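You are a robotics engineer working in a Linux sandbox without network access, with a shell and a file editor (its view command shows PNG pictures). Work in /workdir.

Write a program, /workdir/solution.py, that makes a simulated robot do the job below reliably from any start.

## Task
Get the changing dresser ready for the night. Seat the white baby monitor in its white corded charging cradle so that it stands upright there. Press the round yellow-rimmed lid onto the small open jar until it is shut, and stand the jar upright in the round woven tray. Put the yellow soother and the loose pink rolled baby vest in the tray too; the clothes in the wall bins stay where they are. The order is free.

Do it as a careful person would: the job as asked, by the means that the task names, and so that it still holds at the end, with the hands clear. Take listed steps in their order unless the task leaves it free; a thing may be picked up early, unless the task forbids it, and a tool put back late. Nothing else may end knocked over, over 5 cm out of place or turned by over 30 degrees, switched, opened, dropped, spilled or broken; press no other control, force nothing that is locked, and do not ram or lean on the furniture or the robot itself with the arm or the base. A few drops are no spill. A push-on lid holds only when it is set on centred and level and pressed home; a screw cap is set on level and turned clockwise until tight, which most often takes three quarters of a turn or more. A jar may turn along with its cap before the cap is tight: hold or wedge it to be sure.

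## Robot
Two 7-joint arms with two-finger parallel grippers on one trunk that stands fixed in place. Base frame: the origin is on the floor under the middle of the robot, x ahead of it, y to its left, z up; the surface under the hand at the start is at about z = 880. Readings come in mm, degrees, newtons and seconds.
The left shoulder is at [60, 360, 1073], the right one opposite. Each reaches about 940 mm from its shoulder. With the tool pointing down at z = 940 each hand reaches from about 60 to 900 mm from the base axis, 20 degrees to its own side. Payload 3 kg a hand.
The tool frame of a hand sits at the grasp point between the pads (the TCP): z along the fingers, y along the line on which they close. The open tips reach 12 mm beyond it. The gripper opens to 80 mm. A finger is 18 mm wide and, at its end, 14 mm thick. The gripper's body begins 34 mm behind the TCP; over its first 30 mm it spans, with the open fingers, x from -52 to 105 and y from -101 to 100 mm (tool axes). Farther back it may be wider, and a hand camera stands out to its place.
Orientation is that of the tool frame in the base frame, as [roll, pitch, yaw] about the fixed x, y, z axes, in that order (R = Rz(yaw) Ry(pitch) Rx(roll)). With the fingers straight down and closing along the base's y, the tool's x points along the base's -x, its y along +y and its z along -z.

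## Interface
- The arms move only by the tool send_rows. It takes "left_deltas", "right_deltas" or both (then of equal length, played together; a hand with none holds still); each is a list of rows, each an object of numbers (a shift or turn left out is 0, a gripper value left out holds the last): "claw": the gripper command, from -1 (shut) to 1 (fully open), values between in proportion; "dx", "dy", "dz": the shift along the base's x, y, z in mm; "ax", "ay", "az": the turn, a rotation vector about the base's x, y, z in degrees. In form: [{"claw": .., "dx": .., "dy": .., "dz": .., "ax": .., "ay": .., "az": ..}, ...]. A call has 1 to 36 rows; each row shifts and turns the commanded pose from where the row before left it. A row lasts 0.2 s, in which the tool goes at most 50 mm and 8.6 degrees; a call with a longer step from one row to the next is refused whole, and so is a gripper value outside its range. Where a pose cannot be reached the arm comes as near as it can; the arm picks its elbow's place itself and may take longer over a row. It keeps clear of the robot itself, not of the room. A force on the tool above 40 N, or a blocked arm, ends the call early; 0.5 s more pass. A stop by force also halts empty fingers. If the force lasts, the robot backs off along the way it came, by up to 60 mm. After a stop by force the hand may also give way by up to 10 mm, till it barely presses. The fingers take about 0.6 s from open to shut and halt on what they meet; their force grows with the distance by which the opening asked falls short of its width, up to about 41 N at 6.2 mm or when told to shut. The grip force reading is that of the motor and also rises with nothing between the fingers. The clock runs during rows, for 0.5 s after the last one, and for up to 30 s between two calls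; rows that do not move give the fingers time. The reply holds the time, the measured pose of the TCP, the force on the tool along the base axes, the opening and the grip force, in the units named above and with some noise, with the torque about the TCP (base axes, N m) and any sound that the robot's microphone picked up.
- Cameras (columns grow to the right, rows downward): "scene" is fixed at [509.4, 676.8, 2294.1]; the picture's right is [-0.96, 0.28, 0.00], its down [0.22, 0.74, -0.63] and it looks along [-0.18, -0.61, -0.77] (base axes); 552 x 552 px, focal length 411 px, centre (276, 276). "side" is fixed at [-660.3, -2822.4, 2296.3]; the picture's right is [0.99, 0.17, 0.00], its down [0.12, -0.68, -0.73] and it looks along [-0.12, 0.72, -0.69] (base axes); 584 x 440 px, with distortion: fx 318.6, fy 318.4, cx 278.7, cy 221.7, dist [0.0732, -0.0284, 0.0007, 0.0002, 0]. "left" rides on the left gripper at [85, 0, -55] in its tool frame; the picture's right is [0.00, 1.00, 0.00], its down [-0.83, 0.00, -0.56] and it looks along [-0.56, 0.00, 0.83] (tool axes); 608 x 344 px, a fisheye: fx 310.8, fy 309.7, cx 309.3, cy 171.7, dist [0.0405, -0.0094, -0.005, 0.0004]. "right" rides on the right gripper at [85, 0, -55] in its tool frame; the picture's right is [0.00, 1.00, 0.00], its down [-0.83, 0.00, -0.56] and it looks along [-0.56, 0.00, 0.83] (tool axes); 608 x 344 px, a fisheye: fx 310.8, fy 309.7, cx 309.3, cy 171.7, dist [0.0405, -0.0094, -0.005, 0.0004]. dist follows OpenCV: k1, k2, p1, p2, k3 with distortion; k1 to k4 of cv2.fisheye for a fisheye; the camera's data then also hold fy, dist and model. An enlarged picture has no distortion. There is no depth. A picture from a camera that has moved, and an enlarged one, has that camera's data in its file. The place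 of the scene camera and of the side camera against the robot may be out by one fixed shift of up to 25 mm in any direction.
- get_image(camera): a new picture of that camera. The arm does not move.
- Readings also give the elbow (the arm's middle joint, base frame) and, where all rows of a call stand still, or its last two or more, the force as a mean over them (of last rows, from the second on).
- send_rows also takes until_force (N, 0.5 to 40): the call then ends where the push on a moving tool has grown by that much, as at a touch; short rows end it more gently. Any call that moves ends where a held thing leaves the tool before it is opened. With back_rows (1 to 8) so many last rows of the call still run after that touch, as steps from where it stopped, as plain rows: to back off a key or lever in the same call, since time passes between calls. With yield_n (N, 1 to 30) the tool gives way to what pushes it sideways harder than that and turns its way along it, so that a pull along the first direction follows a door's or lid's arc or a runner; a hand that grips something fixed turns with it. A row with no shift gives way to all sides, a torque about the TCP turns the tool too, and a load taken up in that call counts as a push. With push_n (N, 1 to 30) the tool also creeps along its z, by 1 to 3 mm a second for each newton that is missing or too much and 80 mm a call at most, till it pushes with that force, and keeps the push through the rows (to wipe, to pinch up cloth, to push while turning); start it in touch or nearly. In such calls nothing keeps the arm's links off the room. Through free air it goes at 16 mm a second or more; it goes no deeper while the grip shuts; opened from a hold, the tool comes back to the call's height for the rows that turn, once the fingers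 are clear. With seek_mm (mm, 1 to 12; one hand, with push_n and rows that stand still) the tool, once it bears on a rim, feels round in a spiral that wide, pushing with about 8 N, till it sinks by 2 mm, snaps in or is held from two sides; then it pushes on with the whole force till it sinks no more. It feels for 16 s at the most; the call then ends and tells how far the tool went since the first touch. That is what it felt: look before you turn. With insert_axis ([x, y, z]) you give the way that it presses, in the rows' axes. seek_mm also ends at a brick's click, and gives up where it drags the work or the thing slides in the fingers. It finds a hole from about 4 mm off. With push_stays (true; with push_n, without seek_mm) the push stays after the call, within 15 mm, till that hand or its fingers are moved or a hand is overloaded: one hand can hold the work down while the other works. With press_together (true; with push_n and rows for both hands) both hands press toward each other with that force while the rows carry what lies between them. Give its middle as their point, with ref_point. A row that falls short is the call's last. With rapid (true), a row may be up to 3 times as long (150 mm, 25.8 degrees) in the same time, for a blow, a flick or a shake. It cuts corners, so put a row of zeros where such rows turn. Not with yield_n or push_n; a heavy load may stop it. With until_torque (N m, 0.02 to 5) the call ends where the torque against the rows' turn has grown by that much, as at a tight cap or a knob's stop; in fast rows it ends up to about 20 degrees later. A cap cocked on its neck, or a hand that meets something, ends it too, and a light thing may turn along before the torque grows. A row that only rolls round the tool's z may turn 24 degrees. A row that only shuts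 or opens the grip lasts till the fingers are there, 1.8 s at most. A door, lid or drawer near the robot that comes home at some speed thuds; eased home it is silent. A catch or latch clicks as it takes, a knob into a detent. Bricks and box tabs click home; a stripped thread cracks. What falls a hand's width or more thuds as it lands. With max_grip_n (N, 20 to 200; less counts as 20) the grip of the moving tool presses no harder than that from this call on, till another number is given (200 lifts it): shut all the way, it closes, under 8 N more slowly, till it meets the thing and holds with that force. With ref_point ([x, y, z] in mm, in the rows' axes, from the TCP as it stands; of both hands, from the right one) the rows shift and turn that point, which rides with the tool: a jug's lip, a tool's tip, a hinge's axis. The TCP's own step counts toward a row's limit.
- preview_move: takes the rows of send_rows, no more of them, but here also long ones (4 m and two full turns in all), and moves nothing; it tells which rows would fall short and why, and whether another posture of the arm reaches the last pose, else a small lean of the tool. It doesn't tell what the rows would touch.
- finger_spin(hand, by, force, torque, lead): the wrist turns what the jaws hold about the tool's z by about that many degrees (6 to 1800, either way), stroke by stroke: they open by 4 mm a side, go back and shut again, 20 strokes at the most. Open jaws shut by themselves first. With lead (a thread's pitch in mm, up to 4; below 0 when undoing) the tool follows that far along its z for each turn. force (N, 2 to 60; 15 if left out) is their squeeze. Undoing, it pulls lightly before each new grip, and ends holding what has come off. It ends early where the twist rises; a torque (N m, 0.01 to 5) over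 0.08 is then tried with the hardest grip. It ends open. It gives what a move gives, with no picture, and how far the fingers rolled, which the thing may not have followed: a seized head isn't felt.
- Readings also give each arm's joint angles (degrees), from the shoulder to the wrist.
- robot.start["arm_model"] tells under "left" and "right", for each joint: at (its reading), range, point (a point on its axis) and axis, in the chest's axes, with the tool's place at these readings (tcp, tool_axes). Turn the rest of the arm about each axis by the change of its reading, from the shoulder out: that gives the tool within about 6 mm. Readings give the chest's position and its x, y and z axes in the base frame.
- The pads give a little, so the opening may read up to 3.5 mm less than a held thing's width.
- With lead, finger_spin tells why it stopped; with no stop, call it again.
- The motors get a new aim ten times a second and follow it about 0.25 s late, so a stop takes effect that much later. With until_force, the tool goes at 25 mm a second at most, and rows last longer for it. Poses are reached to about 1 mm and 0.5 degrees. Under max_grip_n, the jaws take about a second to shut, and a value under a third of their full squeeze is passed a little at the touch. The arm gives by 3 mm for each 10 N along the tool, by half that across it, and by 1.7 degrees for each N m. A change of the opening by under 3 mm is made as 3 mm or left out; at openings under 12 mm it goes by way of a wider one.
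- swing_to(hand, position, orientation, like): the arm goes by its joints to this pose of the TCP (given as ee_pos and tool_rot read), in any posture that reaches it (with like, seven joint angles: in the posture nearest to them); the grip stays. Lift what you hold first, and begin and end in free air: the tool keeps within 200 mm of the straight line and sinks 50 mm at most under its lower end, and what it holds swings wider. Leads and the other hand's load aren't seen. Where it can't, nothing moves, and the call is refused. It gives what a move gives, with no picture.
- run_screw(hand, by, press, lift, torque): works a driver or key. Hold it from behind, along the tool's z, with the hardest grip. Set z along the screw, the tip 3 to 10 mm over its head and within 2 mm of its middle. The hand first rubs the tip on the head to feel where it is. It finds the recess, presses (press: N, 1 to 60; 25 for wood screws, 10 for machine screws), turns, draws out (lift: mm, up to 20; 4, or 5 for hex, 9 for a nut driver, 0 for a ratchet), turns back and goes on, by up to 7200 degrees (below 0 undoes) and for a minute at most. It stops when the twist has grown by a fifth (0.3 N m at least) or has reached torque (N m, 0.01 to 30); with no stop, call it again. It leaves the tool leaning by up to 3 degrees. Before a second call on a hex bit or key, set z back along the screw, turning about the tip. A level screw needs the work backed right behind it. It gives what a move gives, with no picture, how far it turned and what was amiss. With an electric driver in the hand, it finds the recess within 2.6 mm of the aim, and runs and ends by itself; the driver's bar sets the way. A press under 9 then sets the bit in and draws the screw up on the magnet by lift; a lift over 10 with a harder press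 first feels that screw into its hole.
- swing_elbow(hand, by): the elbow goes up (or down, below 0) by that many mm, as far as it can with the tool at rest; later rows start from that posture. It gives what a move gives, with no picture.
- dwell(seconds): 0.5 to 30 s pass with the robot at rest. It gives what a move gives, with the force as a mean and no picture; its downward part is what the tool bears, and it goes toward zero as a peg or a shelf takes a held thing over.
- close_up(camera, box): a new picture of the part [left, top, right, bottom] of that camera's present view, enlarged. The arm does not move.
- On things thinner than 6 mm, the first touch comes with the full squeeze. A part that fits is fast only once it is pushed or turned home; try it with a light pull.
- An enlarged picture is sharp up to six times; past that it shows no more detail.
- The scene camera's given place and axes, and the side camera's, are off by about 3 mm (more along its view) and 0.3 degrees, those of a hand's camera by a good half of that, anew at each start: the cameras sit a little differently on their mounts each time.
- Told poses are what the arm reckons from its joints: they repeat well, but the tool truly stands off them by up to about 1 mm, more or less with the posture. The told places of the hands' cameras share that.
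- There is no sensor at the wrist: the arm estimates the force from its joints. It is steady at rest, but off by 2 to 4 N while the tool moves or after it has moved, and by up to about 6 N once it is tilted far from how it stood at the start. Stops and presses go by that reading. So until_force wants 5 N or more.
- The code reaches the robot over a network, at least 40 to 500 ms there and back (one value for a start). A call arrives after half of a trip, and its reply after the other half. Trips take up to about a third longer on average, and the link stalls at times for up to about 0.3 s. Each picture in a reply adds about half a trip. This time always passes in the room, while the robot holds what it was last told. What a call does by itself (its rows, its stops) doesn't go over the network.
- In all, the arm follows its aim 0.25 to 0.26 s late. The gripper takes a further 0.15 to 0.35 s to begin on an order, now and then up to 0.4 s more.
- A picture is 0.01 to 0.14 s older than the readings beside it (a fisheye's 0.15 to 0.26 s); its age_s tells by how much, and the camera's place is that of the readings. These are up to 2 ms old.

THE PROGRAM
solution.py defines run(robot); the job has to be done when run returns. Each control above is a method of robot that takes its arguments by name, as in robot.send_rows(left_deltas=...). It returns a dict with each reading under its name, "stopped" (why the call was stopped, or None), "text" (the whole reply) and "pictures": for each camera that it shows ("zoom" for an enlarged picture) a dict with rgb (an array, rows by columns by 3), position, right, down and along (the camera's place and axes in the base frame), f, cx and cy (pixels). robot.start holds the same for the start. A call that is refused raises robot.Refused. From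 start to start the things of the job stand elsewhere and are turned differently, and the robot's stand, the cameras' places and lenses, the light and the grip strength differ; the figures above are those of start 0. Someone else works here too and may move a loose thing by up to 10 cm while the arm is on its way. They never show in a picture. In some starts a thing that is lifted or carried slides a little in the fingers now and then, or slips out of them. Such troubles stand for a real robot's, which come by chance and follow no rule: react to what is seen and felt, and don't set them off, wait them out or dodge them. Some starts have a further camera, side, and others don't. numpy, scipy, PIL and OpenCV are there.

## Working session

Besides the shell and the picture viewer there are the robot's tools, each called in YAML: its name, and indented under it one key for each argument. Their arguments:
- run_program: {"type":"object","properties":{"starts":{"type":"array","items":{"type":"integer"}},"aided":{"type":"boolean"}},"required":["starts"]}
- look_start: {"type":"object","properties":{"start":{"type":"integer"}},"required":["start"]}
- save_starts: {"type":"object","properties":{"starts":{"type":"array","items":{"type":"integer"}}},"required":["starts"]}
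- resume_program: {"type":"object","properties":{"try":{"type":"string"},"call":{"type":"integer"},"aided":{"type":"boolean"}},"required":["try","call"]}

Start 0 reads:
t: 0.0
left_ee_pos: [543.1, 207.2, 1154.4]
left_tool_rot: [-180.0, 0.0, -180.0]
left_force: [0.0, 0.0, 0.0]
left_wrist_torque: [0.0, 0.0, 0.0]
left_gripper_width: 79.9
left_finger_force: 0.2
left_joint angles: [11.2, -9.9, 5.9, 117.3, 1.1, 72.5, 16.7]
left_elbow: [85.0, 346.1, 1398.0]
right_ee_pos: [529.2, -208.7, 1178.1]
right_tool_rot: [-180.0, 0.0, -180.0]
right_force: [0.0, 0.0, 0.0]
right_wrist_torque: [0.0, 0.0, 0.0]
right_gripper_width: 79.9
right_finger_force: 0.0
right_joint angles: [9.5, -12.5, 7.6, 116.6, 1.7, 75.9, 16.5]
right_elbow: [68.9, -347.0, 1399.1]
chest position: [0.1, -0.0, 1073.0]
chest axes: [[1.0, -0.0001, 0.0], [0.0001, 1.0, 0.0], [0.0, 0.0, 1.0]]
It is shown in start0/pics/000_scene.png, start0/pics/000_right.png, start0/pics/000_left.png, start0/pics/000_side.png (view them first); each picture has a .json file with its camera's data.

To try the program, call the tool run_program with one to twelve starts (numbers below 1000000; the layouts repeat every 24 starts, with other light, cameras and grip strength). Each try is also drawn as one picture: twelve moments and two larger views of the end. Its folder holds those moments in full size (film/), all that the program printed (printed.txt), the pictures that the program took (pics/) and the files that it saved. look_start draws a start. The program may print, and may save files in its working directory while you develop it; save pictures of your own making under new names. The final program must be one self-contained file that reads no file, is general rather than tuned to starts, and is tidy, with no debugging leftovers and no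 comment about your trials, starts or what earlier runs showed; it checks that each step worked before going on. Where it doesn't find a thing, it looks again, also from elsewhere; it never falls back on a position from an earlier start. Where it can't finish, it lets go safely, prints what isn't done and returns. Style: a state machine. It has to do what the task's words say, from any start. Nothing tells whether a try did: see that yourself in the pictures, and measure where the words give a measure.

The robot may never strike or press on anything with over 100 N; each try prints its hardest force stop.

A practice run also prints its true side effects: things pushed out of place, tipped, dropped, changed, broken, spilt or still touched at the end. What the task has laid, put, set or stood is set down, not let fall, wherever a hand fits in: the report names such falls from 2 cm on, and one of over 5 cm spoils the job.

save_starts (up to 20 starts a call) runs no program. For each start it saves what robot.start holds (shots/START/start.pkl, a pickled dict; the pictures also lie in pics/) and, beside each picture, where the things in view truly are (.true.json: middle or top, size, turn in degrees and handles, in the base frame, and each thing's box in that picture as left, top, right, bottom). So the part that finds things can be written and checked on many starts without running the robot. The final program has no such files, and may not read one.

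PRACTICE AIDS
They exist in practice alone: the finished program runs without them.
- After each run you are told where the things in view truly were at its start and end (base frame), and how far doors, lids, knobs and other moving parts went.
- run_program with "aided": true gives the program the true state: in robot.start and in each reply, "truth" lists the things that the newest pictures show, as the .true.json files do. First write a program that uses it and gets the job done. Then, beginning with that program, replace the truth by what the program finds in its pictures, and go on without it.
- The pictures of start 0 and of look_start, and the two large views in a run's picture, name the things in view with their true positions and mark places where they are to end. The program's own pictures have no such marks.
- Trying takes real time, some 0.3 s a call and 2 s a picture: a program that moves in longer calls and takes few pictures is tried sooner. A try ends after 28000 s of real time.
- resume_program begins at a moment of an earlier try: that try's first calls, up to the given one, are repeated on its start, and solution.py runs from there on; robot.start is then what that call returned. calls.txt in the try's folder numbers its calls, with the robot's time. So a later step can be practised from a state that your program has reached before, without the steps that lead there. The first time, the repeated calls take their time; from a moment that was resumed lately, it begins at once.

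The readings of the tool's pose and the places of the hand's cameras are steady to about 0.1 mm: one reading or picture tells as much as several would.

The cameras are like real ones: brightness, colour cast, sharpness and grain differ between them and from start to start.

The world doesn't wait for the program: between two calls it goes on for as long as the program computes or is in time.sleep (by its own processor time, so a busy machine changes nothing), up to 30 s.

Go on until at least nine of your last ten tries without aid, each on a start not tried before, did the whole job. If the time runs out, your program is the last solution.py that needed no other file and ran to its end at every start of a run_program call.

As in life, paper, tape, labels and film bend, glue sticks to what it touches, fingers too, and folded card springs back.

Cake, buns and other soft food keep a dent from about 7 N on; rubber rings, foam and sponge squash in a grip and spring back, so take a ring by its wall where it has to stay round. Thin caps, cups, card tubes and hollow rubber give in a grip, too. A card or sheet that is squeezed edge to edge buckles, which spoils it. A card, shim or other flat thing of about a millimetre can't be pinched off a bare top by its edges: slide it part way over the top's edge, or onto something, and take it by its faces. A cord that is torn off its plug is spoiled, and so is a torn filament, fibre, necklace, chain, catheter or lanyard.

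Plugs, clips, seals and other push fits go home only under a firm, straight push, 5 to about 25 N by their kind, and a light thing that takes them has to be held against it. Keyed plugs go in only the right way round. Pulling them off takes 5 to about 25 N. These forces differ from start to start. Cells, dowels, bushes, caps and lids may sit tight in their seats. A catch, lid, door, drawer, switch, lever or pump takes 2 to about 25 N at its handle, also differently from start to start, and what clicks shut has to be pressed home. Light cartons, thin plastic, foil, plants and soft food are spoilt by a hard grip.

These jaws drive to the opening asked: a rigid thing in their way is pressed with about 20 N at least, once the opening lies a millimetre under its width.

```bash
cd /workdir; ls -laR . | head -50; cat start0/pics/*.json; nproc; free -g; python3 -V; pip list 2>/dev/null
```

```text
.:
total 16
drwxr-xr-x  4 agent agent 4096 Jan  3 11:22 .
drwxr-xr-x 22 root  root  4096 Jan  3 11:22 ..
drwxr-xr-x  2 agent agent 4096 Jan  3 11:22 pics
drwxr-xr-x  3 agent agent 4096 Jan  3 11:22 start0

./pics:
total 8
drwxr-xr-x 2 agent agent 4096 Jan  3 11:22 .
drwxr-xr-x 4 agent agent 4096 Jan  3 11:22 ..

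./start0:
total 12
drwxr-xr-x 3 agent agent 4096 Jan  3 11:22 .
drwxr-xr-x 4 agent agent 4096 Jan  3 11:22 ..
drwxr-xr-x 2 agent agent 4096 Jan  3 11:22 pics

./start0/pics:
total 1576
drwxr-xr-x 2 agent agent   4096 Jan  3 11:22 .
drwxr-xr-x 3 agent agent   4096 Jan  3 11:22 ..
-rw-r--r-- 1 agent agent    269 Jan  1  1970 000_left.json
-rw-r--r-- 1 agent agent 326041 Jan  1  1970 000_left.png
-rw-r--r-- 1 agent agent    269 Jan  1  1970 000_right.json
-rw-r--r-- 1 agent agent 262031 Jan  1  1970 000_right.png
-rw-r--r-- 1 agent agent    196 Jan  1  1970 000_scene.json
-rw-r--r-- 1 agent agent 545128 Jan  1  1970 000_scene.png
-rw-r--r-- 1 agent agent    275 Jan  1  1970 000_side.json
-rw-r--r-- 1 agent agent 447386 Jan  1  1970 000_side.png
{"position": [457.4, 207.3, 1209.1], "right": [0.0001, 1.0, 0.0002], "down": [0.8278, -0.0002, 0.5611], "along": [0.5611, 0.0001, -0.8278], "f": 310.8, "cx": 309.3, "cy": 171.7, "fy": 309.7, "dist": [0.0405, -0.0094, -0.005, 0.0004], "model": "fisheye", "age_s": 0.214}{"position": [444.5, -208.3, 1233.8], "right": [0.0006, 1.0, 0.0007], "down": [0.8276, -0.001, 0.5611], "along": [0.5611, 0.0002, -0.8276], "f": 310.8, "cx": 309.3, "cy": 171.7, "fy": 309.7, "dist": [0.0405, -0.0094, -0.005, 0.0004], "model": "fisheye", "age_s": 0.191}{"position": [509.4, 676.8, 2294.1], "right": [-0.9604, 0.2785, 0.0], "down": [0.2154, 0.7428, -0.6339], "along": [-0.1766, -0.6089, -0.7734], "f": 411.3, "cx": 276.0, "cy": 276.0, "age_s": 0.014}{"position": [-660.3, -2822.4, 2296.3], "right": [0.9857, 0.1687, 0.0], "down": [0.1159, -0.6774, -0.7264], "along": [-0.1225, 0.716, -0.6872], "f": 318.6, "cx": 278.7, "cy": 221.7, "fy": 318.4, "dist": [0.0732, -0.0284, 0.0007, 0.0002, 0], "model": "radial", "age_s": 0.017}2
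               total        used        free      shared  buff/cache   available
Mem:               3           0           3           0           0           3
Swap:              0           0           0
Python 3.13.15
```

View /workdir/start0/pics/000_scene.png

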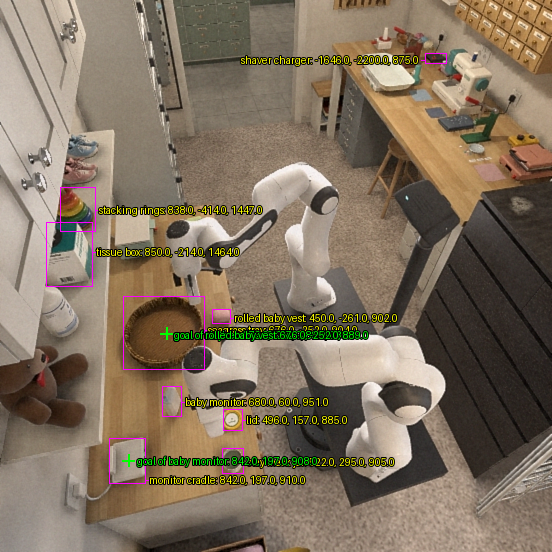

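View /workdir/start0/pics/000_right.png

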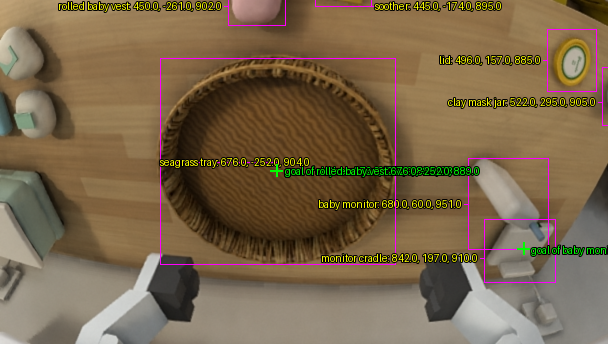

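View /workdir/start0/pics/000_left.png

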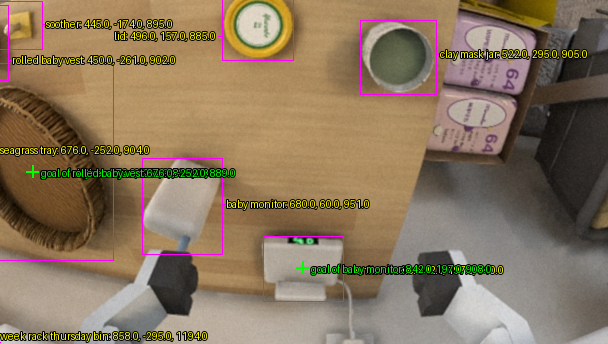

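View /workdir/start0/pics/000_side.png

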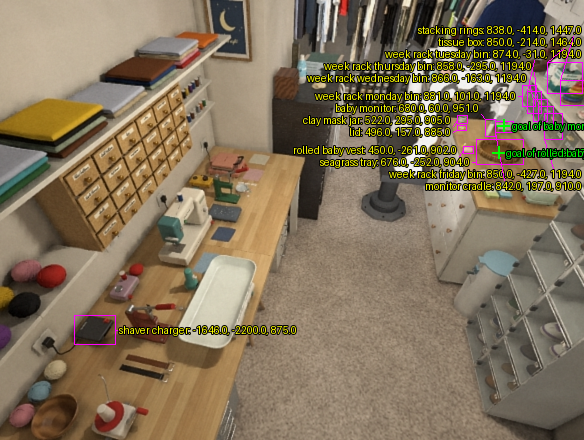

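save_starts:
  starts: [0,1,2,3,4,5,6,7,8,9,10,11]

```text
shots/0: start.pkl, pics/000_scene.true.json, pics/000_right.true.json, pics/000_left.true.json, pics/000_side.true.json
shots/1: start.pkl, pics/000_scene.true.json, pics/000_right.true.json, pics/000_left.true.json, pics/000_side.true.json
shots/2: start.pkl, pics/000_scene.true.json, pics/000_right.true.json, pics/000_left.true.json, pics/000_side.true.json
shots/3: start.pkl, pics/000_scene.true.json, pics/000_right.true.json, pics/000_left.true.json, pics/000_side.true.json
shots/4: start.pkl, pics/000_scene.true.json, pics/000_right.true.json, pics/000_left.true.json, pics/000_side.true.json
shots/5: start.pkl, pics/000_scene.true.json, pics/000_right.true.json, pics/000_left.true.json, pics/000_side.true.json
shots/6: start.pkl, pics/000_scene.true.json, pics/000_right.true.json, pics/000_left.true.json, pics/000_side.true.json
shots/7: start.pkl, pics/000_scene.true.json, pics/000_right.true.json, pics/000_left.true.json, pics/000_side.true.json
shots/8: start.pkl, pics/000_scene.true.json, pics/000_right.true.json, pics/000_left.true.json, pics/000_side.true.json
shots/9: start.pkl, pics/000_scene.true.json, pics/000_right.true.json, pics/000_left.true.json, pics/000_side.true.json
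shots/10: start.pkl, pics/000_scene.true.json, pics/000_right.true.json, pics/000_left.true.json, pics/000_side.true.json
shots/11: start.pkl, pics/000_scene.true.json, pics/000_right.true.json, pics/000_left.true.json, pics/000_side.true.json
```

```bash
cd /workdir; python3 -c "
import numpy, scipy, cv2, PIL
print(numpy.__version__, scipy.__version__, cv2.__version__, PIL.__version__)
"; python3 -c "import sklearn" ; python3 -c "import torch"; python3 -c "import matplotlib"; which gcc g++ cc
```

```text
2.3.5 1.16.1 4.12.0 12.3.0
Traceback (most recent call last):
  File "<string>", line 1, in <module>
    import sklearn
ModuleNotFoundError: No module named 'sklearn'
Traceback (most recent call last):
  File "<string>", line 1, in <module>
    import torch
ModuleNotFoundError: No module named 'torch'
Traceback (most recent call last):
  File "<string>", line 1, in <module>
    import matplotlib
ModuleNotFoundError: No module named 'matplotlib'
which: no gcc in (/usr/local/sbin:/usr/local/bin:/usr/sbin:/usr/bin:/sbin:/bin)
which: no g++ in (/usr/local/sbin:/usr/local/bin:/usr/sbin:/usr/bin:/sbin:/bin)
which: no cc in (/usr/local/sbin:/usr/local/bin:/usr/sbin:/usr/bin:/sbin:/bin)
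```

```bash
cd /workdir; ls -la shots/0 shots/0/pics; for f in shots/0/pics/*.true.json; do echo $f; cat $f; echo; done; python3 -c "
import pickle
d=pickle.load(open('shots/0/start.pkl','rb'))
for k,v in d.items():
    if k=='pictures':
        for c,p in v.items(): print(c,{a:(b if a!='rgb' else b.shape) for a,b in p.items()})
    else: print(k,repr(v))
"
```

```text
shots/0:
total 2892
drwxr-xr-x  3 agent agent    4096 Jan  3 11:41 .
drwxr-xr-x 14 agent agent    4096 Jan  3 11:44 ..
drwxr-xr-x  2 agent agent    4096 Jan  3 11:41 pics
-rw-r--r--  1 agent agent 2945225 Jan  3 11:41 start.pkl

shots/0/pics:
total 1572
drwxr-xr-x 2 agent agent   4096 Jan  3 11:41 .
drwxr-xr-x 3 agent agent   4096 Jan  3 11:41 ..
-rw-r--r-- 1 agent agent    269 Jan  1  1970 000_left.json
-rw-r--r-- 1 agent agent 328327 Jan  1  1970 000_left.png
-rw-r--r-- 1 agent agent   2913 Jan  1  1970 000_left.true.json
-rw-r--r-- 1 agent agent    269 Jan  1  1970 000_right.json
-rw-r--r-- 1 agent agent 257894 Jan  1  1970 000_right.png
-rw-r--r-- 1 agent agent   2891 Jan  1  1970 000_right.true.json
-rw-r--r-- 1 agent agent    196 Jan  1  1970 000_scene.json
-rw-r--r-- 1 agent agent 544038 Jan  1  1970 000_scene.png
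-rw-r--r-- 1 agent agent   2950 Jan  1  1970 000_scene.true.json
-rw-r--r-- 1 agent agent    275 Jan  1  1970 000_side.json
-rw-r--r-- 1 agent agent 431892 Jan  1  1970 000_side.png
-rw-r--r-- 1 agent agent   3094 Jan  1  1970 000_side.true.json
shots/0/pics/000_left.true.json
{"time_s": 0.0, "things": [{"name": "baby monitor", "centre": [680.0, 60.0, 951.0], "size": [66.0, 34.0, 142.0], "yaw": 65.0, "tilt": 0, "foot_top_z": [880.0, 1022.0], "box": [142, 158, 222, 254]}, {"name": "monitor cradle seat", "top": [842.0, 197.0, 908.0], "size": [100.0, 64.0], "yaw": -93.0}, {"name": "shaver charger", "centre": [-1646.0, -2200.0, 875.0], "size": [110.0, 130.0, 30.0], "yaw": 87.0, "tilt": 0, "foot_top_z": [860.0, 890.0]}, {"name": "clay mask jar", "centre": [522.0, 295.0, 905.0], "size": [64.0, 64.0, 49.0], "yaw": 30.0, "tilt": 0, "foot_top_z": [880.0, 929.0], "box": [360, 20, 436, 94]}, {"name": "seagrass tray", "centre": [676.0, -252.0, 904.0], "size": [306.0, 306.0, 48.0], "yaw": -98.0, "tilt": 0, "foot_top_z": [880.0, 928.0], "box": [-35, 63, 113, 260]}, {"name": "soother", "centre": [445.0, -174.0, 895.0], "size": [50.0, 36.0, 31.0], "yaw": 82.0, "tilt": 0, "foot_top_z": [880.0, 911.0], "box": [-1, 1, 42, 49]}, {"name": "rolled baby vest", "centre": [450.0, -261.0, 902.0], "size": [48.0, 68.0, 45.0], "yaw": 86.0, "tilt": 0, "foot_top_z": [880.0, 925.0], "box": [-45, 5, 8, 80]}, {"name": "lid", "centre": [496.0, 157.0, 885.0], "size": [72.0, 72.0, 10.0], "yaw": -3.0, "tilt": 0, "foot_top_z": [880.0, 889.0], "box": [222, -10, 293, 60]}, {"name": "week rack wednesday bin", "centre": [866.0, -163.0, 1194.0], "handles": [[818.0, -160.0, 1263.0]], "moves": "turns", "axis": [-0.06, -1.0, 0.0], "pivot": [837.0, -161.0, 1154.0], "now": -0.0, "shut_open": [0.0, 48.0]}, {"name": "week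 rack thursday bin", "centre": [858.0, -295.0, 1194.0], "handles": [[810.0, -292.0, 1263.0]], "moves": "turns", "axis": [-0.06, -1.0, 0.0], "pivot": [829.0, -293.0, 1154.0], "now": -0.0, "shut_open": [0.0, 48.0], "box": [-27, 338, -19, 348]}, {"name": "week rack monday bin", "centre": [881.0, 101.0, 1194.0], "handles": [[834.0, 103.0, 1263.0]], "moves": "turns", "axis": [-0.06, -1.0, 0.0], "pivot": [853.0, 102.0, 1154.0], "now": -0.0, "shut_open": [0.0, 48.0]}, {"name": "week rack tuesday bin", "centre": [874.0, -31.0, 1194.0], "handles": [[826.0, -28.0, 1263.0]], "moves": "turns", "axis": [-0.06, -1.0, 0.0], "pivot": [845.0, -30.0, 1154.0], "now": -0.0, "shut_open": [0.0, 48.0]}, {"name": "week rack friday bin", "centre": [850.0, -427.0, 1194.0], "handles": [[803.0, -424.0, 1263.0]], "moves": "turns", "axis": [-0.06, -1.0, 0.0], "pivot": [822.0, -425.0, 1154.0], "now": -0.0, "shut_open": [0.0, 48.0]}, {"name": "monitor cradle", "centre": [842.0, 197.0, 910.0], "size": [120.0, 100.0, 60.0], "yaw": -93.0, "tilt": 0, "foot_top_z": [880.0, 940.0], "box": [263, 236, 343, 301]}, {"name": "tissue box", "centre": [850.0, -214.0, 1464.0], "size": [115.0, 115.0, 169.0], "yaw": -93.0, "tilt": 0, "foot_top_z": [1380.0, 1549.0]}, {"name": "stacking rings", "centre": [838.0, -414.0, 1447.0], "size": [115.0, 115.0, 135.0], "yaw": -93.0, "tilt": 0, "foot_top_z": [1380.0, 1515.0]}]}
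shots/0/pics/000_right.true.json
{"time_s": 0.0, "things": [{"name": "baby monitor", "centre": [680.0, 60.0, 951.0], "size": [66.0, 34.0, 142.0], "yaw": 65.0, "tilt": 0, "foot_top_z": [880.0, 1022.0], "box": [468, 158, 548, 249]}, {"name": "monitor cradle seat", "top": [842.0, 197.0, 908.0], "size": [100.0, 64.0], "yaw": -93.0}, {"name": "shaver charger", "centre": [-1646.0, -2200.0, 875.0], "size": [110.0, 130.0, 30.0], "yaw": 87.0, "tilt": 0, "foot_top_z": [860.0, 890.0]}, {"name": "clay mask jar", "centre": [522.0, 295.0, 905.0], "size": [64.0, 64.0, 49.0], "yaw": 30.0, "tilt": 0, "foot_top_z": [880.0, 929.0], "box": [602, 67, 652, 125]}, {"name": "seagrass tray", "centre": [676.0, -252.0, 904.0], "size": [306.0, 306.0, 48.0], "yaw": -98.0, "tilt": 0, "foot_top_z": [880.0, 928.0], "box": [160, 58, 395, 264]}, {"name": "soother", "centre": [445.0, -174.0, 895.0], "size": [50.0, 36.0, 31.0], "yaw": 82.0, "tilt": 0, "foot_top_z": [880.0, 911.0], "box": [315, -35, 371, 6]}, {"name": "rolled baby vest", "centre": [450.0, -261.0, 902.0], "size": [48.0, 68.0, 45.0], "yaw": 86.0, "tilt": 0, "foot_top_z": [880.0, 925.0], "box": [228, -47, 285, 25]}, {"name": "lid", "centre": [496.0, 157.0, 885.0], "size": [72.0, 72.0, 10.0], "yaw": -3.0, "tilt": 0, "foot_top_z": [880.0, 889.0], "box": [547, 29, 596, 91]}, {"name": "week rack wednesday bin", "centre": [866.0, -163.0, 1194.0], "handles": [[818.0, -160.0, 1263.0]], "moves": "turns", "axis": [-0.06, -1.0, 0.0], "pivot": [837.0, -161.0, 1154.0], "now": -0.0, "shut_open": [0.0, 48.0]}, {"name": "week rack thursday bin", "centre": [858.0, -295.0, 1194.0], "handles": [[810.0, -292.0, 1263.0]], "moves": "turns", "axis": [-0.06, -1.0, 0.0], "pivot": [829.0, -293.0, 1154.0], "now": -0.0, "shut_open": [0.0, 48.0]}, {"name": "week rack monday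 bin", "centre": [881.0, 101.0, 1194.0], "handles": [[834.0, 103.0, 1263.0]], "moves": "turns", "axis": [-0.06, -1.0, 0.0], "pivot": [853.0, 102.0, 1154.0], "now": -0.0, "shut_open": [0.0, 48.0]}, {"name": "week rack tuesday bin", "centre": [874.0, -31.0, 1194.0], "handles": [[826.0, -28.0, 1263.0]], "moves": "turns", "axis": [-0.06, -1.0, 0.0], "pivot": [845.0, -30.0, 1154.0], "now": -0.0, "shut_open": [0.0, 48.0]}, {"name": "week rack friday bin", "centre": [850.0, -427.0, 1194.0], "handles": [[803.0, -424.0, 1263.0]], "moves": "turns", "axis": [-0.06, -1.0, 0.0], "pivot": [822.0, -425.0, 1154.0], "now": -0.0, "shut_open": [0.0, 48.0]}, {"name": "monitor cradle", "centre": [842.0, 197.0, 910.0], "size": [120.0, 100.0, 60.0], "yaw": -93.0, "tilt": 0, "foot_top_z": [880.0, 940.0], "box": [484, 219, 555, 282]}, {"name": "tissue box", "centre": [850.0, -214.0, 1464.0], "size": [115.0, 115.0, 169.0], "yaw": -93.0, "tilt": 0, "foot_top_z": [1380.0, 1549.0]}, {"name": "stacking rings", "centre": [838.0, -414.0, 1447.0], "size": [115.0, 115.0, 135.0], "yaw": -93.0, "tilt": 0, "foot_top_z": [1380.0, 1515.0]}]}
shots/0/pics/000_scene.true.json
{"time_s": 0.0, "things": [{"name": "baby monitor", "centre": [680.0, 60.0, 951.0], "size": [66.0, 34.0, 142.0], "yaw": 65.0, "tilt": 0, "foot_top_z": [880.0, 1022.0], "box": [162, 386, 181, 416]}, {"name": "monitor cradle seat", "top": [842.0, 197.0, 908.0], "size": [100.0, 64.0], "yaw": -93.0}, {"name": "shaver charger", "centre": [-1646.0, -2200.0, 875.0], "size": [110.0, 130.0, 30.0], "yaw": 87.0, "tilt": 0, "foot_top_z": [860.0, 890.0], "box": [425, 53, 446, 63]}, {"name": "clay mask jar", "centre": [522.0, 295.0, 905.0], "size": [64.0, 64.0, 49.0], "yaw": 30.0, "tilt": 0, "foot_top_z": [880.0, 929.0], "box": [222, 448, 243, 473]}, {"name":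 "seagrass tray", "centre": [676.0, -252.0, 904.0], "size": [306.0, 306.0, 48.0], "yaw": -98.0, "tilt": 0, "foot_top_z": [880.0, 928.0], "box": [123, 296, 204, 369]}, {"name": "soother", "centre": [445.0, -174.0, 895.0], "size": [50.0, 36.0, 31.0], "yaw": 82.0, "tilt": 0, "foot_top_z": [880.0, 911.0]}, {"name": "rolled baby vest", "centre": [450.0, -261.0, 902.0], "size": [48.0, 68.0, 45.0], "yaw": 86.0, "tilt": 0, "foot_top_z": [880.0, 925.0], "box": [212, 309, 230, 323]}, {"name": "lid", "centre": [496.0, 157.0, 885.0], "size": [72.0, 72.0, 10.0], "yaw": -3.0, "tilt": 0, "foot_top_z": [880.0, 889.0], "box": [223, 409, 242, 430]}, {"name": "week rack wednesday bin", "centre": [866.0, -163.0, 1194.0], "handles": [[818.0, -160.0, 1263.0]], "moves": "turns", "axis": [-0.06, -1.0, 0.0], "pivot": [837.0, -161.0, 1154.0], "now": -0.0, "shut_open": [0.0, 48.0]}, {"name": "week rack thursday bin", "centre": [858.0, -295.0, 1194.0], "handles": [[810.0, -292.0, 1263.0]], "moves": "turns", "axis": [-0.06, -1.0, 0.0], "pivot": [829.0, -293.0, 1154.0], "now": -0.0, "shut_open": [0.0, 48.0]}, {"name": "week rack monday bin", "centre": [881.0, 101.0, 1194.0], "handles": [[834.0, 103.0, 1263.0]], "moves": "turns", "axis": [-0.06, -1.0, 0.0], "pivot": [853.0, 102.0, 1154.0], "now": -0.0, "shut_open": [0.0, 48.0]}, {"name": "week rack tuesday bin", "centre": [874.0, -31.0, 1194.0], "handles": [[826.0, -28.0, 1263.0]], "moves": "turns", "axis": [-0.06, -1.0, 0.0], "pivot": [845.0, -30.0, 1154.0], "now": -0.0, "shut_open": [0.0, 48.0]}, {"name": "week rack friday bin", "centre": [850.0, -427.0, 1194.0], "handles": [[803.0, -424.0, 1263.0]], "moves": "turns", "axis": [-0.06, -1.0, 0.0], "pivot": [822.0, -425.0, 1154.0], "now": -0.0, "shut_open": [0.0, 48.0]}, {"name": "monitor cradle", "centre":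 [842.0, 197.0, 910.0], "size": [120.0, 100.0, 60.0], "yaw": -93.0, "tilt": 0, "foot_top_z": [880.0, 940.0], "box": [109, 438, 145, 483]}, {"name": "tissue box", "centre": [850.0, -214.0, 1464.0], "size": [115.0, 115.0, 169.0], "yaw": -93.0, "tilt": 0, "foot_top_z": [1380.0, 1549.0], "box": [46, 222, 92, 286]}, {"name": "stacking rings", "centre": [838.0, -414.0, 1447.0], "size": [115.0, 115.0, 135.0], "yaw": -93.0, "tilt": 0, "foot_top_z": [1380.0, 1515.0], "box": [60, 187, 95, 231]}]}
shots/0/pics/000_side.true.json
{"time_s": 0.0, "things": [{"name": "baby monitor", "centre": [680.0, 60.0, 951.0], "size": [66.0, 34.0, 142.0], "yaw": 65.0, "tilt": 0, "foot_top_z": [880.0, 1022.0], "box": [485, 119, 495, 136]}, {"name": "monitor cradle seat", "top": [842.0, 197.0, 908.0], "size": [100.0, 64.0], "yaw": -93.0}, {"name": "shaver charger", "centre": [-1646.0, -2200.0, 875.0], "size": [110.0, 130.0, 30.0], "yaw": 87.0, "tilt": 0, "foot_top_z": [860.0, 890.0], "box": [74, 315, 115, 344]}, {"name": "clay mask jar", "centre": [522.0, 295.0, 905.0], "size": [64.0, 64.0, 49.0], "yaw": 30.0, "tilt": 0, "foot_top_z": [880.0, 929.0], "box": [457, 115, 467, 123]}, {"name": "seagrass tray", "centre": [676.0, -252.0, 904.0], "size": [306.0, 306.0, 48.0], "yaw": -98.0, "tilt": 0, "foot_top_z": [880.0, 928.0], "box": [476, 139, 523, 164]}, {"name": "soother", "centre": [445.0, -174.0, 895.0], "size": [50.0, 36.0, 31.0], "yaw": 82.0, "tilt": 0, "foot_top_z": [880.0, 911.0]}, {"name": "rolled baby vest", "centre": [450.0, -261.0, 902.0], "size": [48.0, 68.0, 45.0], "yaw": 86.0, "tilt": 0, "foot_top_z": [880.0, 925.0], "box": [463, 146, 473, 153]}, {"name": "lid", "centre": [496.0, 157.0, 885.0], "size": [72.0, 72.0, 10.0], "yaw": -3.0, "tilt": 0, "foot_top_z": [880.0, 889.0], "box": [457,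 125, 466, 130]}, {"name": "week rack wednesday bin", "centre": [866.0, -163.0, 1194.0], "handles": [[818.0, -160.0, 1263.0]], "moves": "turns", "axis": [-0.06, -1.0, 0.0], "pivot": [837.0, -161.0, 1154.0], "now": -0.0, "shut_open": [0.0, 48.0], "box": [533, 99, 547, 121]}, {"name": "week rack thursday bin", "centre": [858.0, -295.0, 1194.0], "handles": [[810.0, -292.0, 1263.0]], "moves": "turns", "axis": [-0.06, -1.0, 0.0], "pivot": [829.0, -293.0, 1154.0], "now": -0.0, "shut_open": [0.0, 48.0], "box": [538, 106, 553, 129]}, {"name": "week rack monday bin", "centre": [881.0, 101.0, 1194.0], "handles": [[834.0, 103.0, 1263.0]], "moves": "turns", "axis": [-0.06, -1.0, 0.0], "pivot": [853.0, 102.0, 1154.0], "now": -0.0, "shut_open": [0.0, 48.0], "box": [522, 85, 535, 106]}, {"name": "week rack tuesday bin", "centre": [874.0, -31.0, 1194.0], "handles": [[826.0, -28.0, 1263.0]], "moves": "turns", "axis": [-0.06, -1.0, 0.0], "pivot": [845.0, -30.0, 1154.0], "now": -0.0, "shut_open": [0.0, 48.0], "box": [527, 91, 541, 113]}, {"name": "week rack friday bin", "centre": [850.0, -427.0, 1194.0], "handles": [[803.0, -424.0, 1263.0]], "moves": "turns", "axis": [-0.06, -1.0, 0.0], "pivot": [822.0, -425.0, 1154.0], "now": -0.0, "shut_open": [0.0, 48.0], "box": [544, 113, 562, 139]}, {"name": "monitor cradle", "centre": [842.0, 197.0, 910.0], "size": [120.0, 100.0, 60.0], "yaw": -93.0, "tilt": 0, "foot_top_z": [880.0, 940.0], "box": [495, 121, 513, 132]}, {"name": "tissue box", "centre": [850.0, -214.0, 1464.0], "size": [115.0, 115.0, 169.0], "yaw": -93.0, "tilt": 0, "foot_top_z": [1380.0, 1549.0], "box": [547, 62, 582, 93]}, {"name": "stacking rings", "centre": [838.0, -414.0, 1447.0], "size": [115.0, 115.0, 135.0], "yaw": -93.0, "tilt": 0, "foot_top_z": [1380.0, 1515.0], "box": [560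, 80, 586, 105]}]}
stopped None
text 't: 0.0\nleft_ee_pos: [543.1, 207.2, 1154.4]\nleft_tool_rot: [-180.0, 0.0, -180.0]\nleft_force: [0.0, 0.0, 0.0]\nleft_wrist_torque: [0.0, 0.0, 0.0]\nleft_gripper_width: 79.9\nleft_finger_force: 0.2\nleft_joint angles: [11.2, -9.9, 5.9, 117.3, 1.1, 72.5, 16.7]\nleft_elbow: [85.0, 346.1, 1398.0]\nright_ee_pos: [529.2, -208.7, 1178.1]\nright_tool_rot: [-180.0, 0.0, -180.0]\nright_force: [0.0, 0.0, 0.0]\nright_wrist_torque: [0.0, 0.0, 0.0]\nright_gripper_width: 79.9\nright_finger_force: 0.0\nright_joint angles: [9.5, -12.5, 7.6, 116.6, 1.7, 75.9, 16.5]\nright_elbow: [68.9, -347.0, 1399.1]\nchest position: [0.1, -0.0, 1073.0]\nchest axes: [[1.0, -0.0001, 0.0], [0.0001, 1.0, 0.0], [0.0, 0.0, 1.0]]'
t 0.0
left_ee_pos [543.1, 207.2, 1154.4]
left_tool_rot [-180.0, 0.0, -180.0]
left_force [0.0, 0.0, 0.0]
left_wrist_torque [0.0, 0.0, 0.0]
left_gripper_width 79.9
left_finger_force 0.2
left_joint angles [11.2, -9.9, 5.9, 117.3, 1.1, 72.5, 16.7]
left_elbow [85.0, 346.1, 1398.0]
right_ee_pos [529.2, -208.7, 1178.1]
right_tool_rot [-180.0, 0.0, -180.0]
right_force [0.0, 0.0, 0.0]
right_wrist_torque [0.0, 0.0, 0.0]
right_gripper_width 79.9
right_finger_force 0.0
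right_joint angles [9.5, -12.5, 7.6, 116.6, 1.7, 75.9, 16.5]
right_elbow [68.9, -347.0, 1399.1]
chest position [0.1, -0.0, 1073.0]
chest axes [[1.0, -0.0001, 0.0], [0.0001, 1.0, 0.0], [0.0, 0.0, 1.0]]
scene {'position': array([ 509.4,  676.8, 2294.1]), 'right': array([-0.9604,  0.2785,  0.    ]), 'down': array([ 0.2154,  0.7428, -0.6339]), 'along': array([-0.1766, -0.6089, -0.7734]), 'f': 411.3, 'cx': 276.0, 'cy': 276.0, 'age_s': 0.014, 'rgb': (552, 552, 3)}
right {'position': array([ 444.5, -208.3, 1233.8]), 'right': array([6.e-04, 1.e+00, 7.e-04]), 'down': array([ 0.8276, -0.001 ,  0.5611]), 'along': array([ 5.611e-01,  2.000e-04, -8.276e-01]), 'f': 310.8, 'cx': 309.3, 'cy': 171.7, 'fy': 309.7, 'dist': array([ 0.0405, -0.0094, -0.005 ,  0.0004]), 'model': 'fisheye', 'age_s': 0.191, 'rgb': (344, 608, 3)}
left {'position': array([ 457.4,  207.3, 1209.1]), 'right': array([1.e-04, 1.e+00, 2.e-04]), 'down': array([ 8.278e-01, -2.000e-04,  5.611e-01]), 'along': array([ 5.611e-01,  1.000e-04, -8.278e-01]), 'f': 310.8, 'cx': 309.3, 'cy': 171.7, 'fy': 309.7, 'dist': array([ 0.0405, -0.0094, -0.005 ,  0.0004]), 'model': 'fisheye', 'age_s': 0.214, 'rgb': (344, 608, 3)}
side {'position': array([ -660.3, -2822.4,  2296.3]), 'right': array([0.9857, 0.1687, 0.    ]), 'down': array([ 0.1159, -0.6774, -0.7264]), 'along': array([-0.1225,  0.716 , -0.6872]), 'f': 318.6, 'cx': 278.7, 'cy': 221.7, 'fy': 318.4, 'dist': array([ 0.0732, -0.0284,  0.0007,  0.0002,  0.    ]), 'model': 'radial', 'age_s': 0.017, 'rgb': (440, 584, 3)}
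arm_model {'left': {'at': [11.21, -9.85, 5.9, 117.33, 1.1, 72.48, 16.71], 'range': [[-164.0, 164.0], [-99.0, 99.0], [-164.0, 164.0], [6.0, 174.0], [-164.0, 164.0], [-33.0, 179.0], [-209.0, 119.0]], 'point': [[60.0, 360.0, 0.0], [60.0, 360.0, 0.0], [6.9, 370.5, 311.3], [84.6, 346.5, 325.4], [458.7, 232.6, 288.4], [458.7, 232.6, 288.4], [543.0, 207.3, 181.4]], 'axis': [[0.0, 0.0, -1.0], [0.1944, 0.9809, 0.0], [0.1679, -0.0333, -0.9852], [0.2927, 0.956, 0.0176], [-0.9134, 0.2741, 0.301], [0.2873, 0.9579, -0.0007], [0.0002, 0.0006, 1.0]], 'slides': [False, False, False, False, False, False, False], 'tcp': [542.9, 207.2, 81.4], 'tool_axes': [[-1.0, -0.0003, 0.0002], [-0.0003, 1.0, -0.0006], [-0.0002, -0.0006, -1.0]]}, 'right': {'at': [9.51, -12.54, 7.59, 116.59, 1.69, 75.86, 16.51], 'range': [[-164.0, 164.0], [-99.0, 99.0], [-164.0, 164.0], [6.0, 174.0], [-164.0, 164.0], [-33.0, 179.0], [-209.0, 119.0]], 'point': [[60.0, -360.0, 0.0], [60.0, -360.0, 0.0], [-7.7, -371.3, 308.5], [69.2, -347.4, 326.2], [444.9, -233.5, 312.3], [444.9, -233.5, 312.3], [529.2, -208.6, 205.3]], 'axis': [[0.0, 0.0, 1.0], [-0.1652, 0.9863, 0.0], [-0.2142, -0.0359, 0.9761], [-0.2909, 0.9563, -0.0287], [0.9297, 0.2755, -0.2445], [-0.2841, 0.9588, -0.0001], [-0.0002, -0.0002, -1.0]], 'slides': [False, False, False, False, False, False, False], 'tcp': [529.2, -208.6, 105.3], 'tool_axes': [[-1.0, 0.0001, 0.0002], [0.0001, 1.0, -0.0002], [-0.0002, -0.0002, -1.0]]}}
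```

save_starts:
  starts: [12,13,14,15,16,17,18,19,20,21,22,23]

```text
shots/12: start.pkl, pics/000_scene.true.json, pics/000_right.true.json, pics/000_left.true.json, pics/000_side.true.json
shots/13: start.pkl, pics/000_scene.true.json, pics/000_right.true.json, pics/000_left.true.json, pics/000_side.true.json
shots/14: start.pkl, pics/000_scene.true.json, pics/000_right.true.json, pics/000_left.true.json, pics/000_side.true.json
shots/15: start.pkl, pics/000_scene.true.json, pics/000_right.true.json, pics/000_left.true.json, pics/000_side.true.json
shots/16: start.pkl, pics/000_scene.true.json, pics/000_right.true.json, pics/000_left.true.json, pics/000_side.true.json
shots/17: start.pkl, pics/000_scene.true.json, pics/000_right.true.json, pics/000_left.true.json, pics/000_side.true.json
shots/18: start.pkl, pics/000_scene.true.json, pics/000_right.true.json, pics/000_left.true.json, pics/000_side.true.json
shots/19: start.pkl, pics/000_scene.true.json, pics/000_right.true.json, pics/000_left.true.json, pics/000_side.true.json
shots/20: start.pkl, pics/000_scene.true.json, pics/000_right.true.json, pics/000_left.true.json, pics/000_side.true.json
shots/21: start.pkl, pics/000_scene.true.json, pics/000_right.true.json, pics/000_left.true.json, pics/000_side.true.json
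shots/22: start.pkl, pics/000_scene.true.json, pics/000_right.true.json, pics/000_left.true.json, pics/000_side.true.json
shots/23: start.pkl, pics/000_scene.true.json, pics/000_right.true.json, pics/000_left.true.json, pics/000_side.true.json
```

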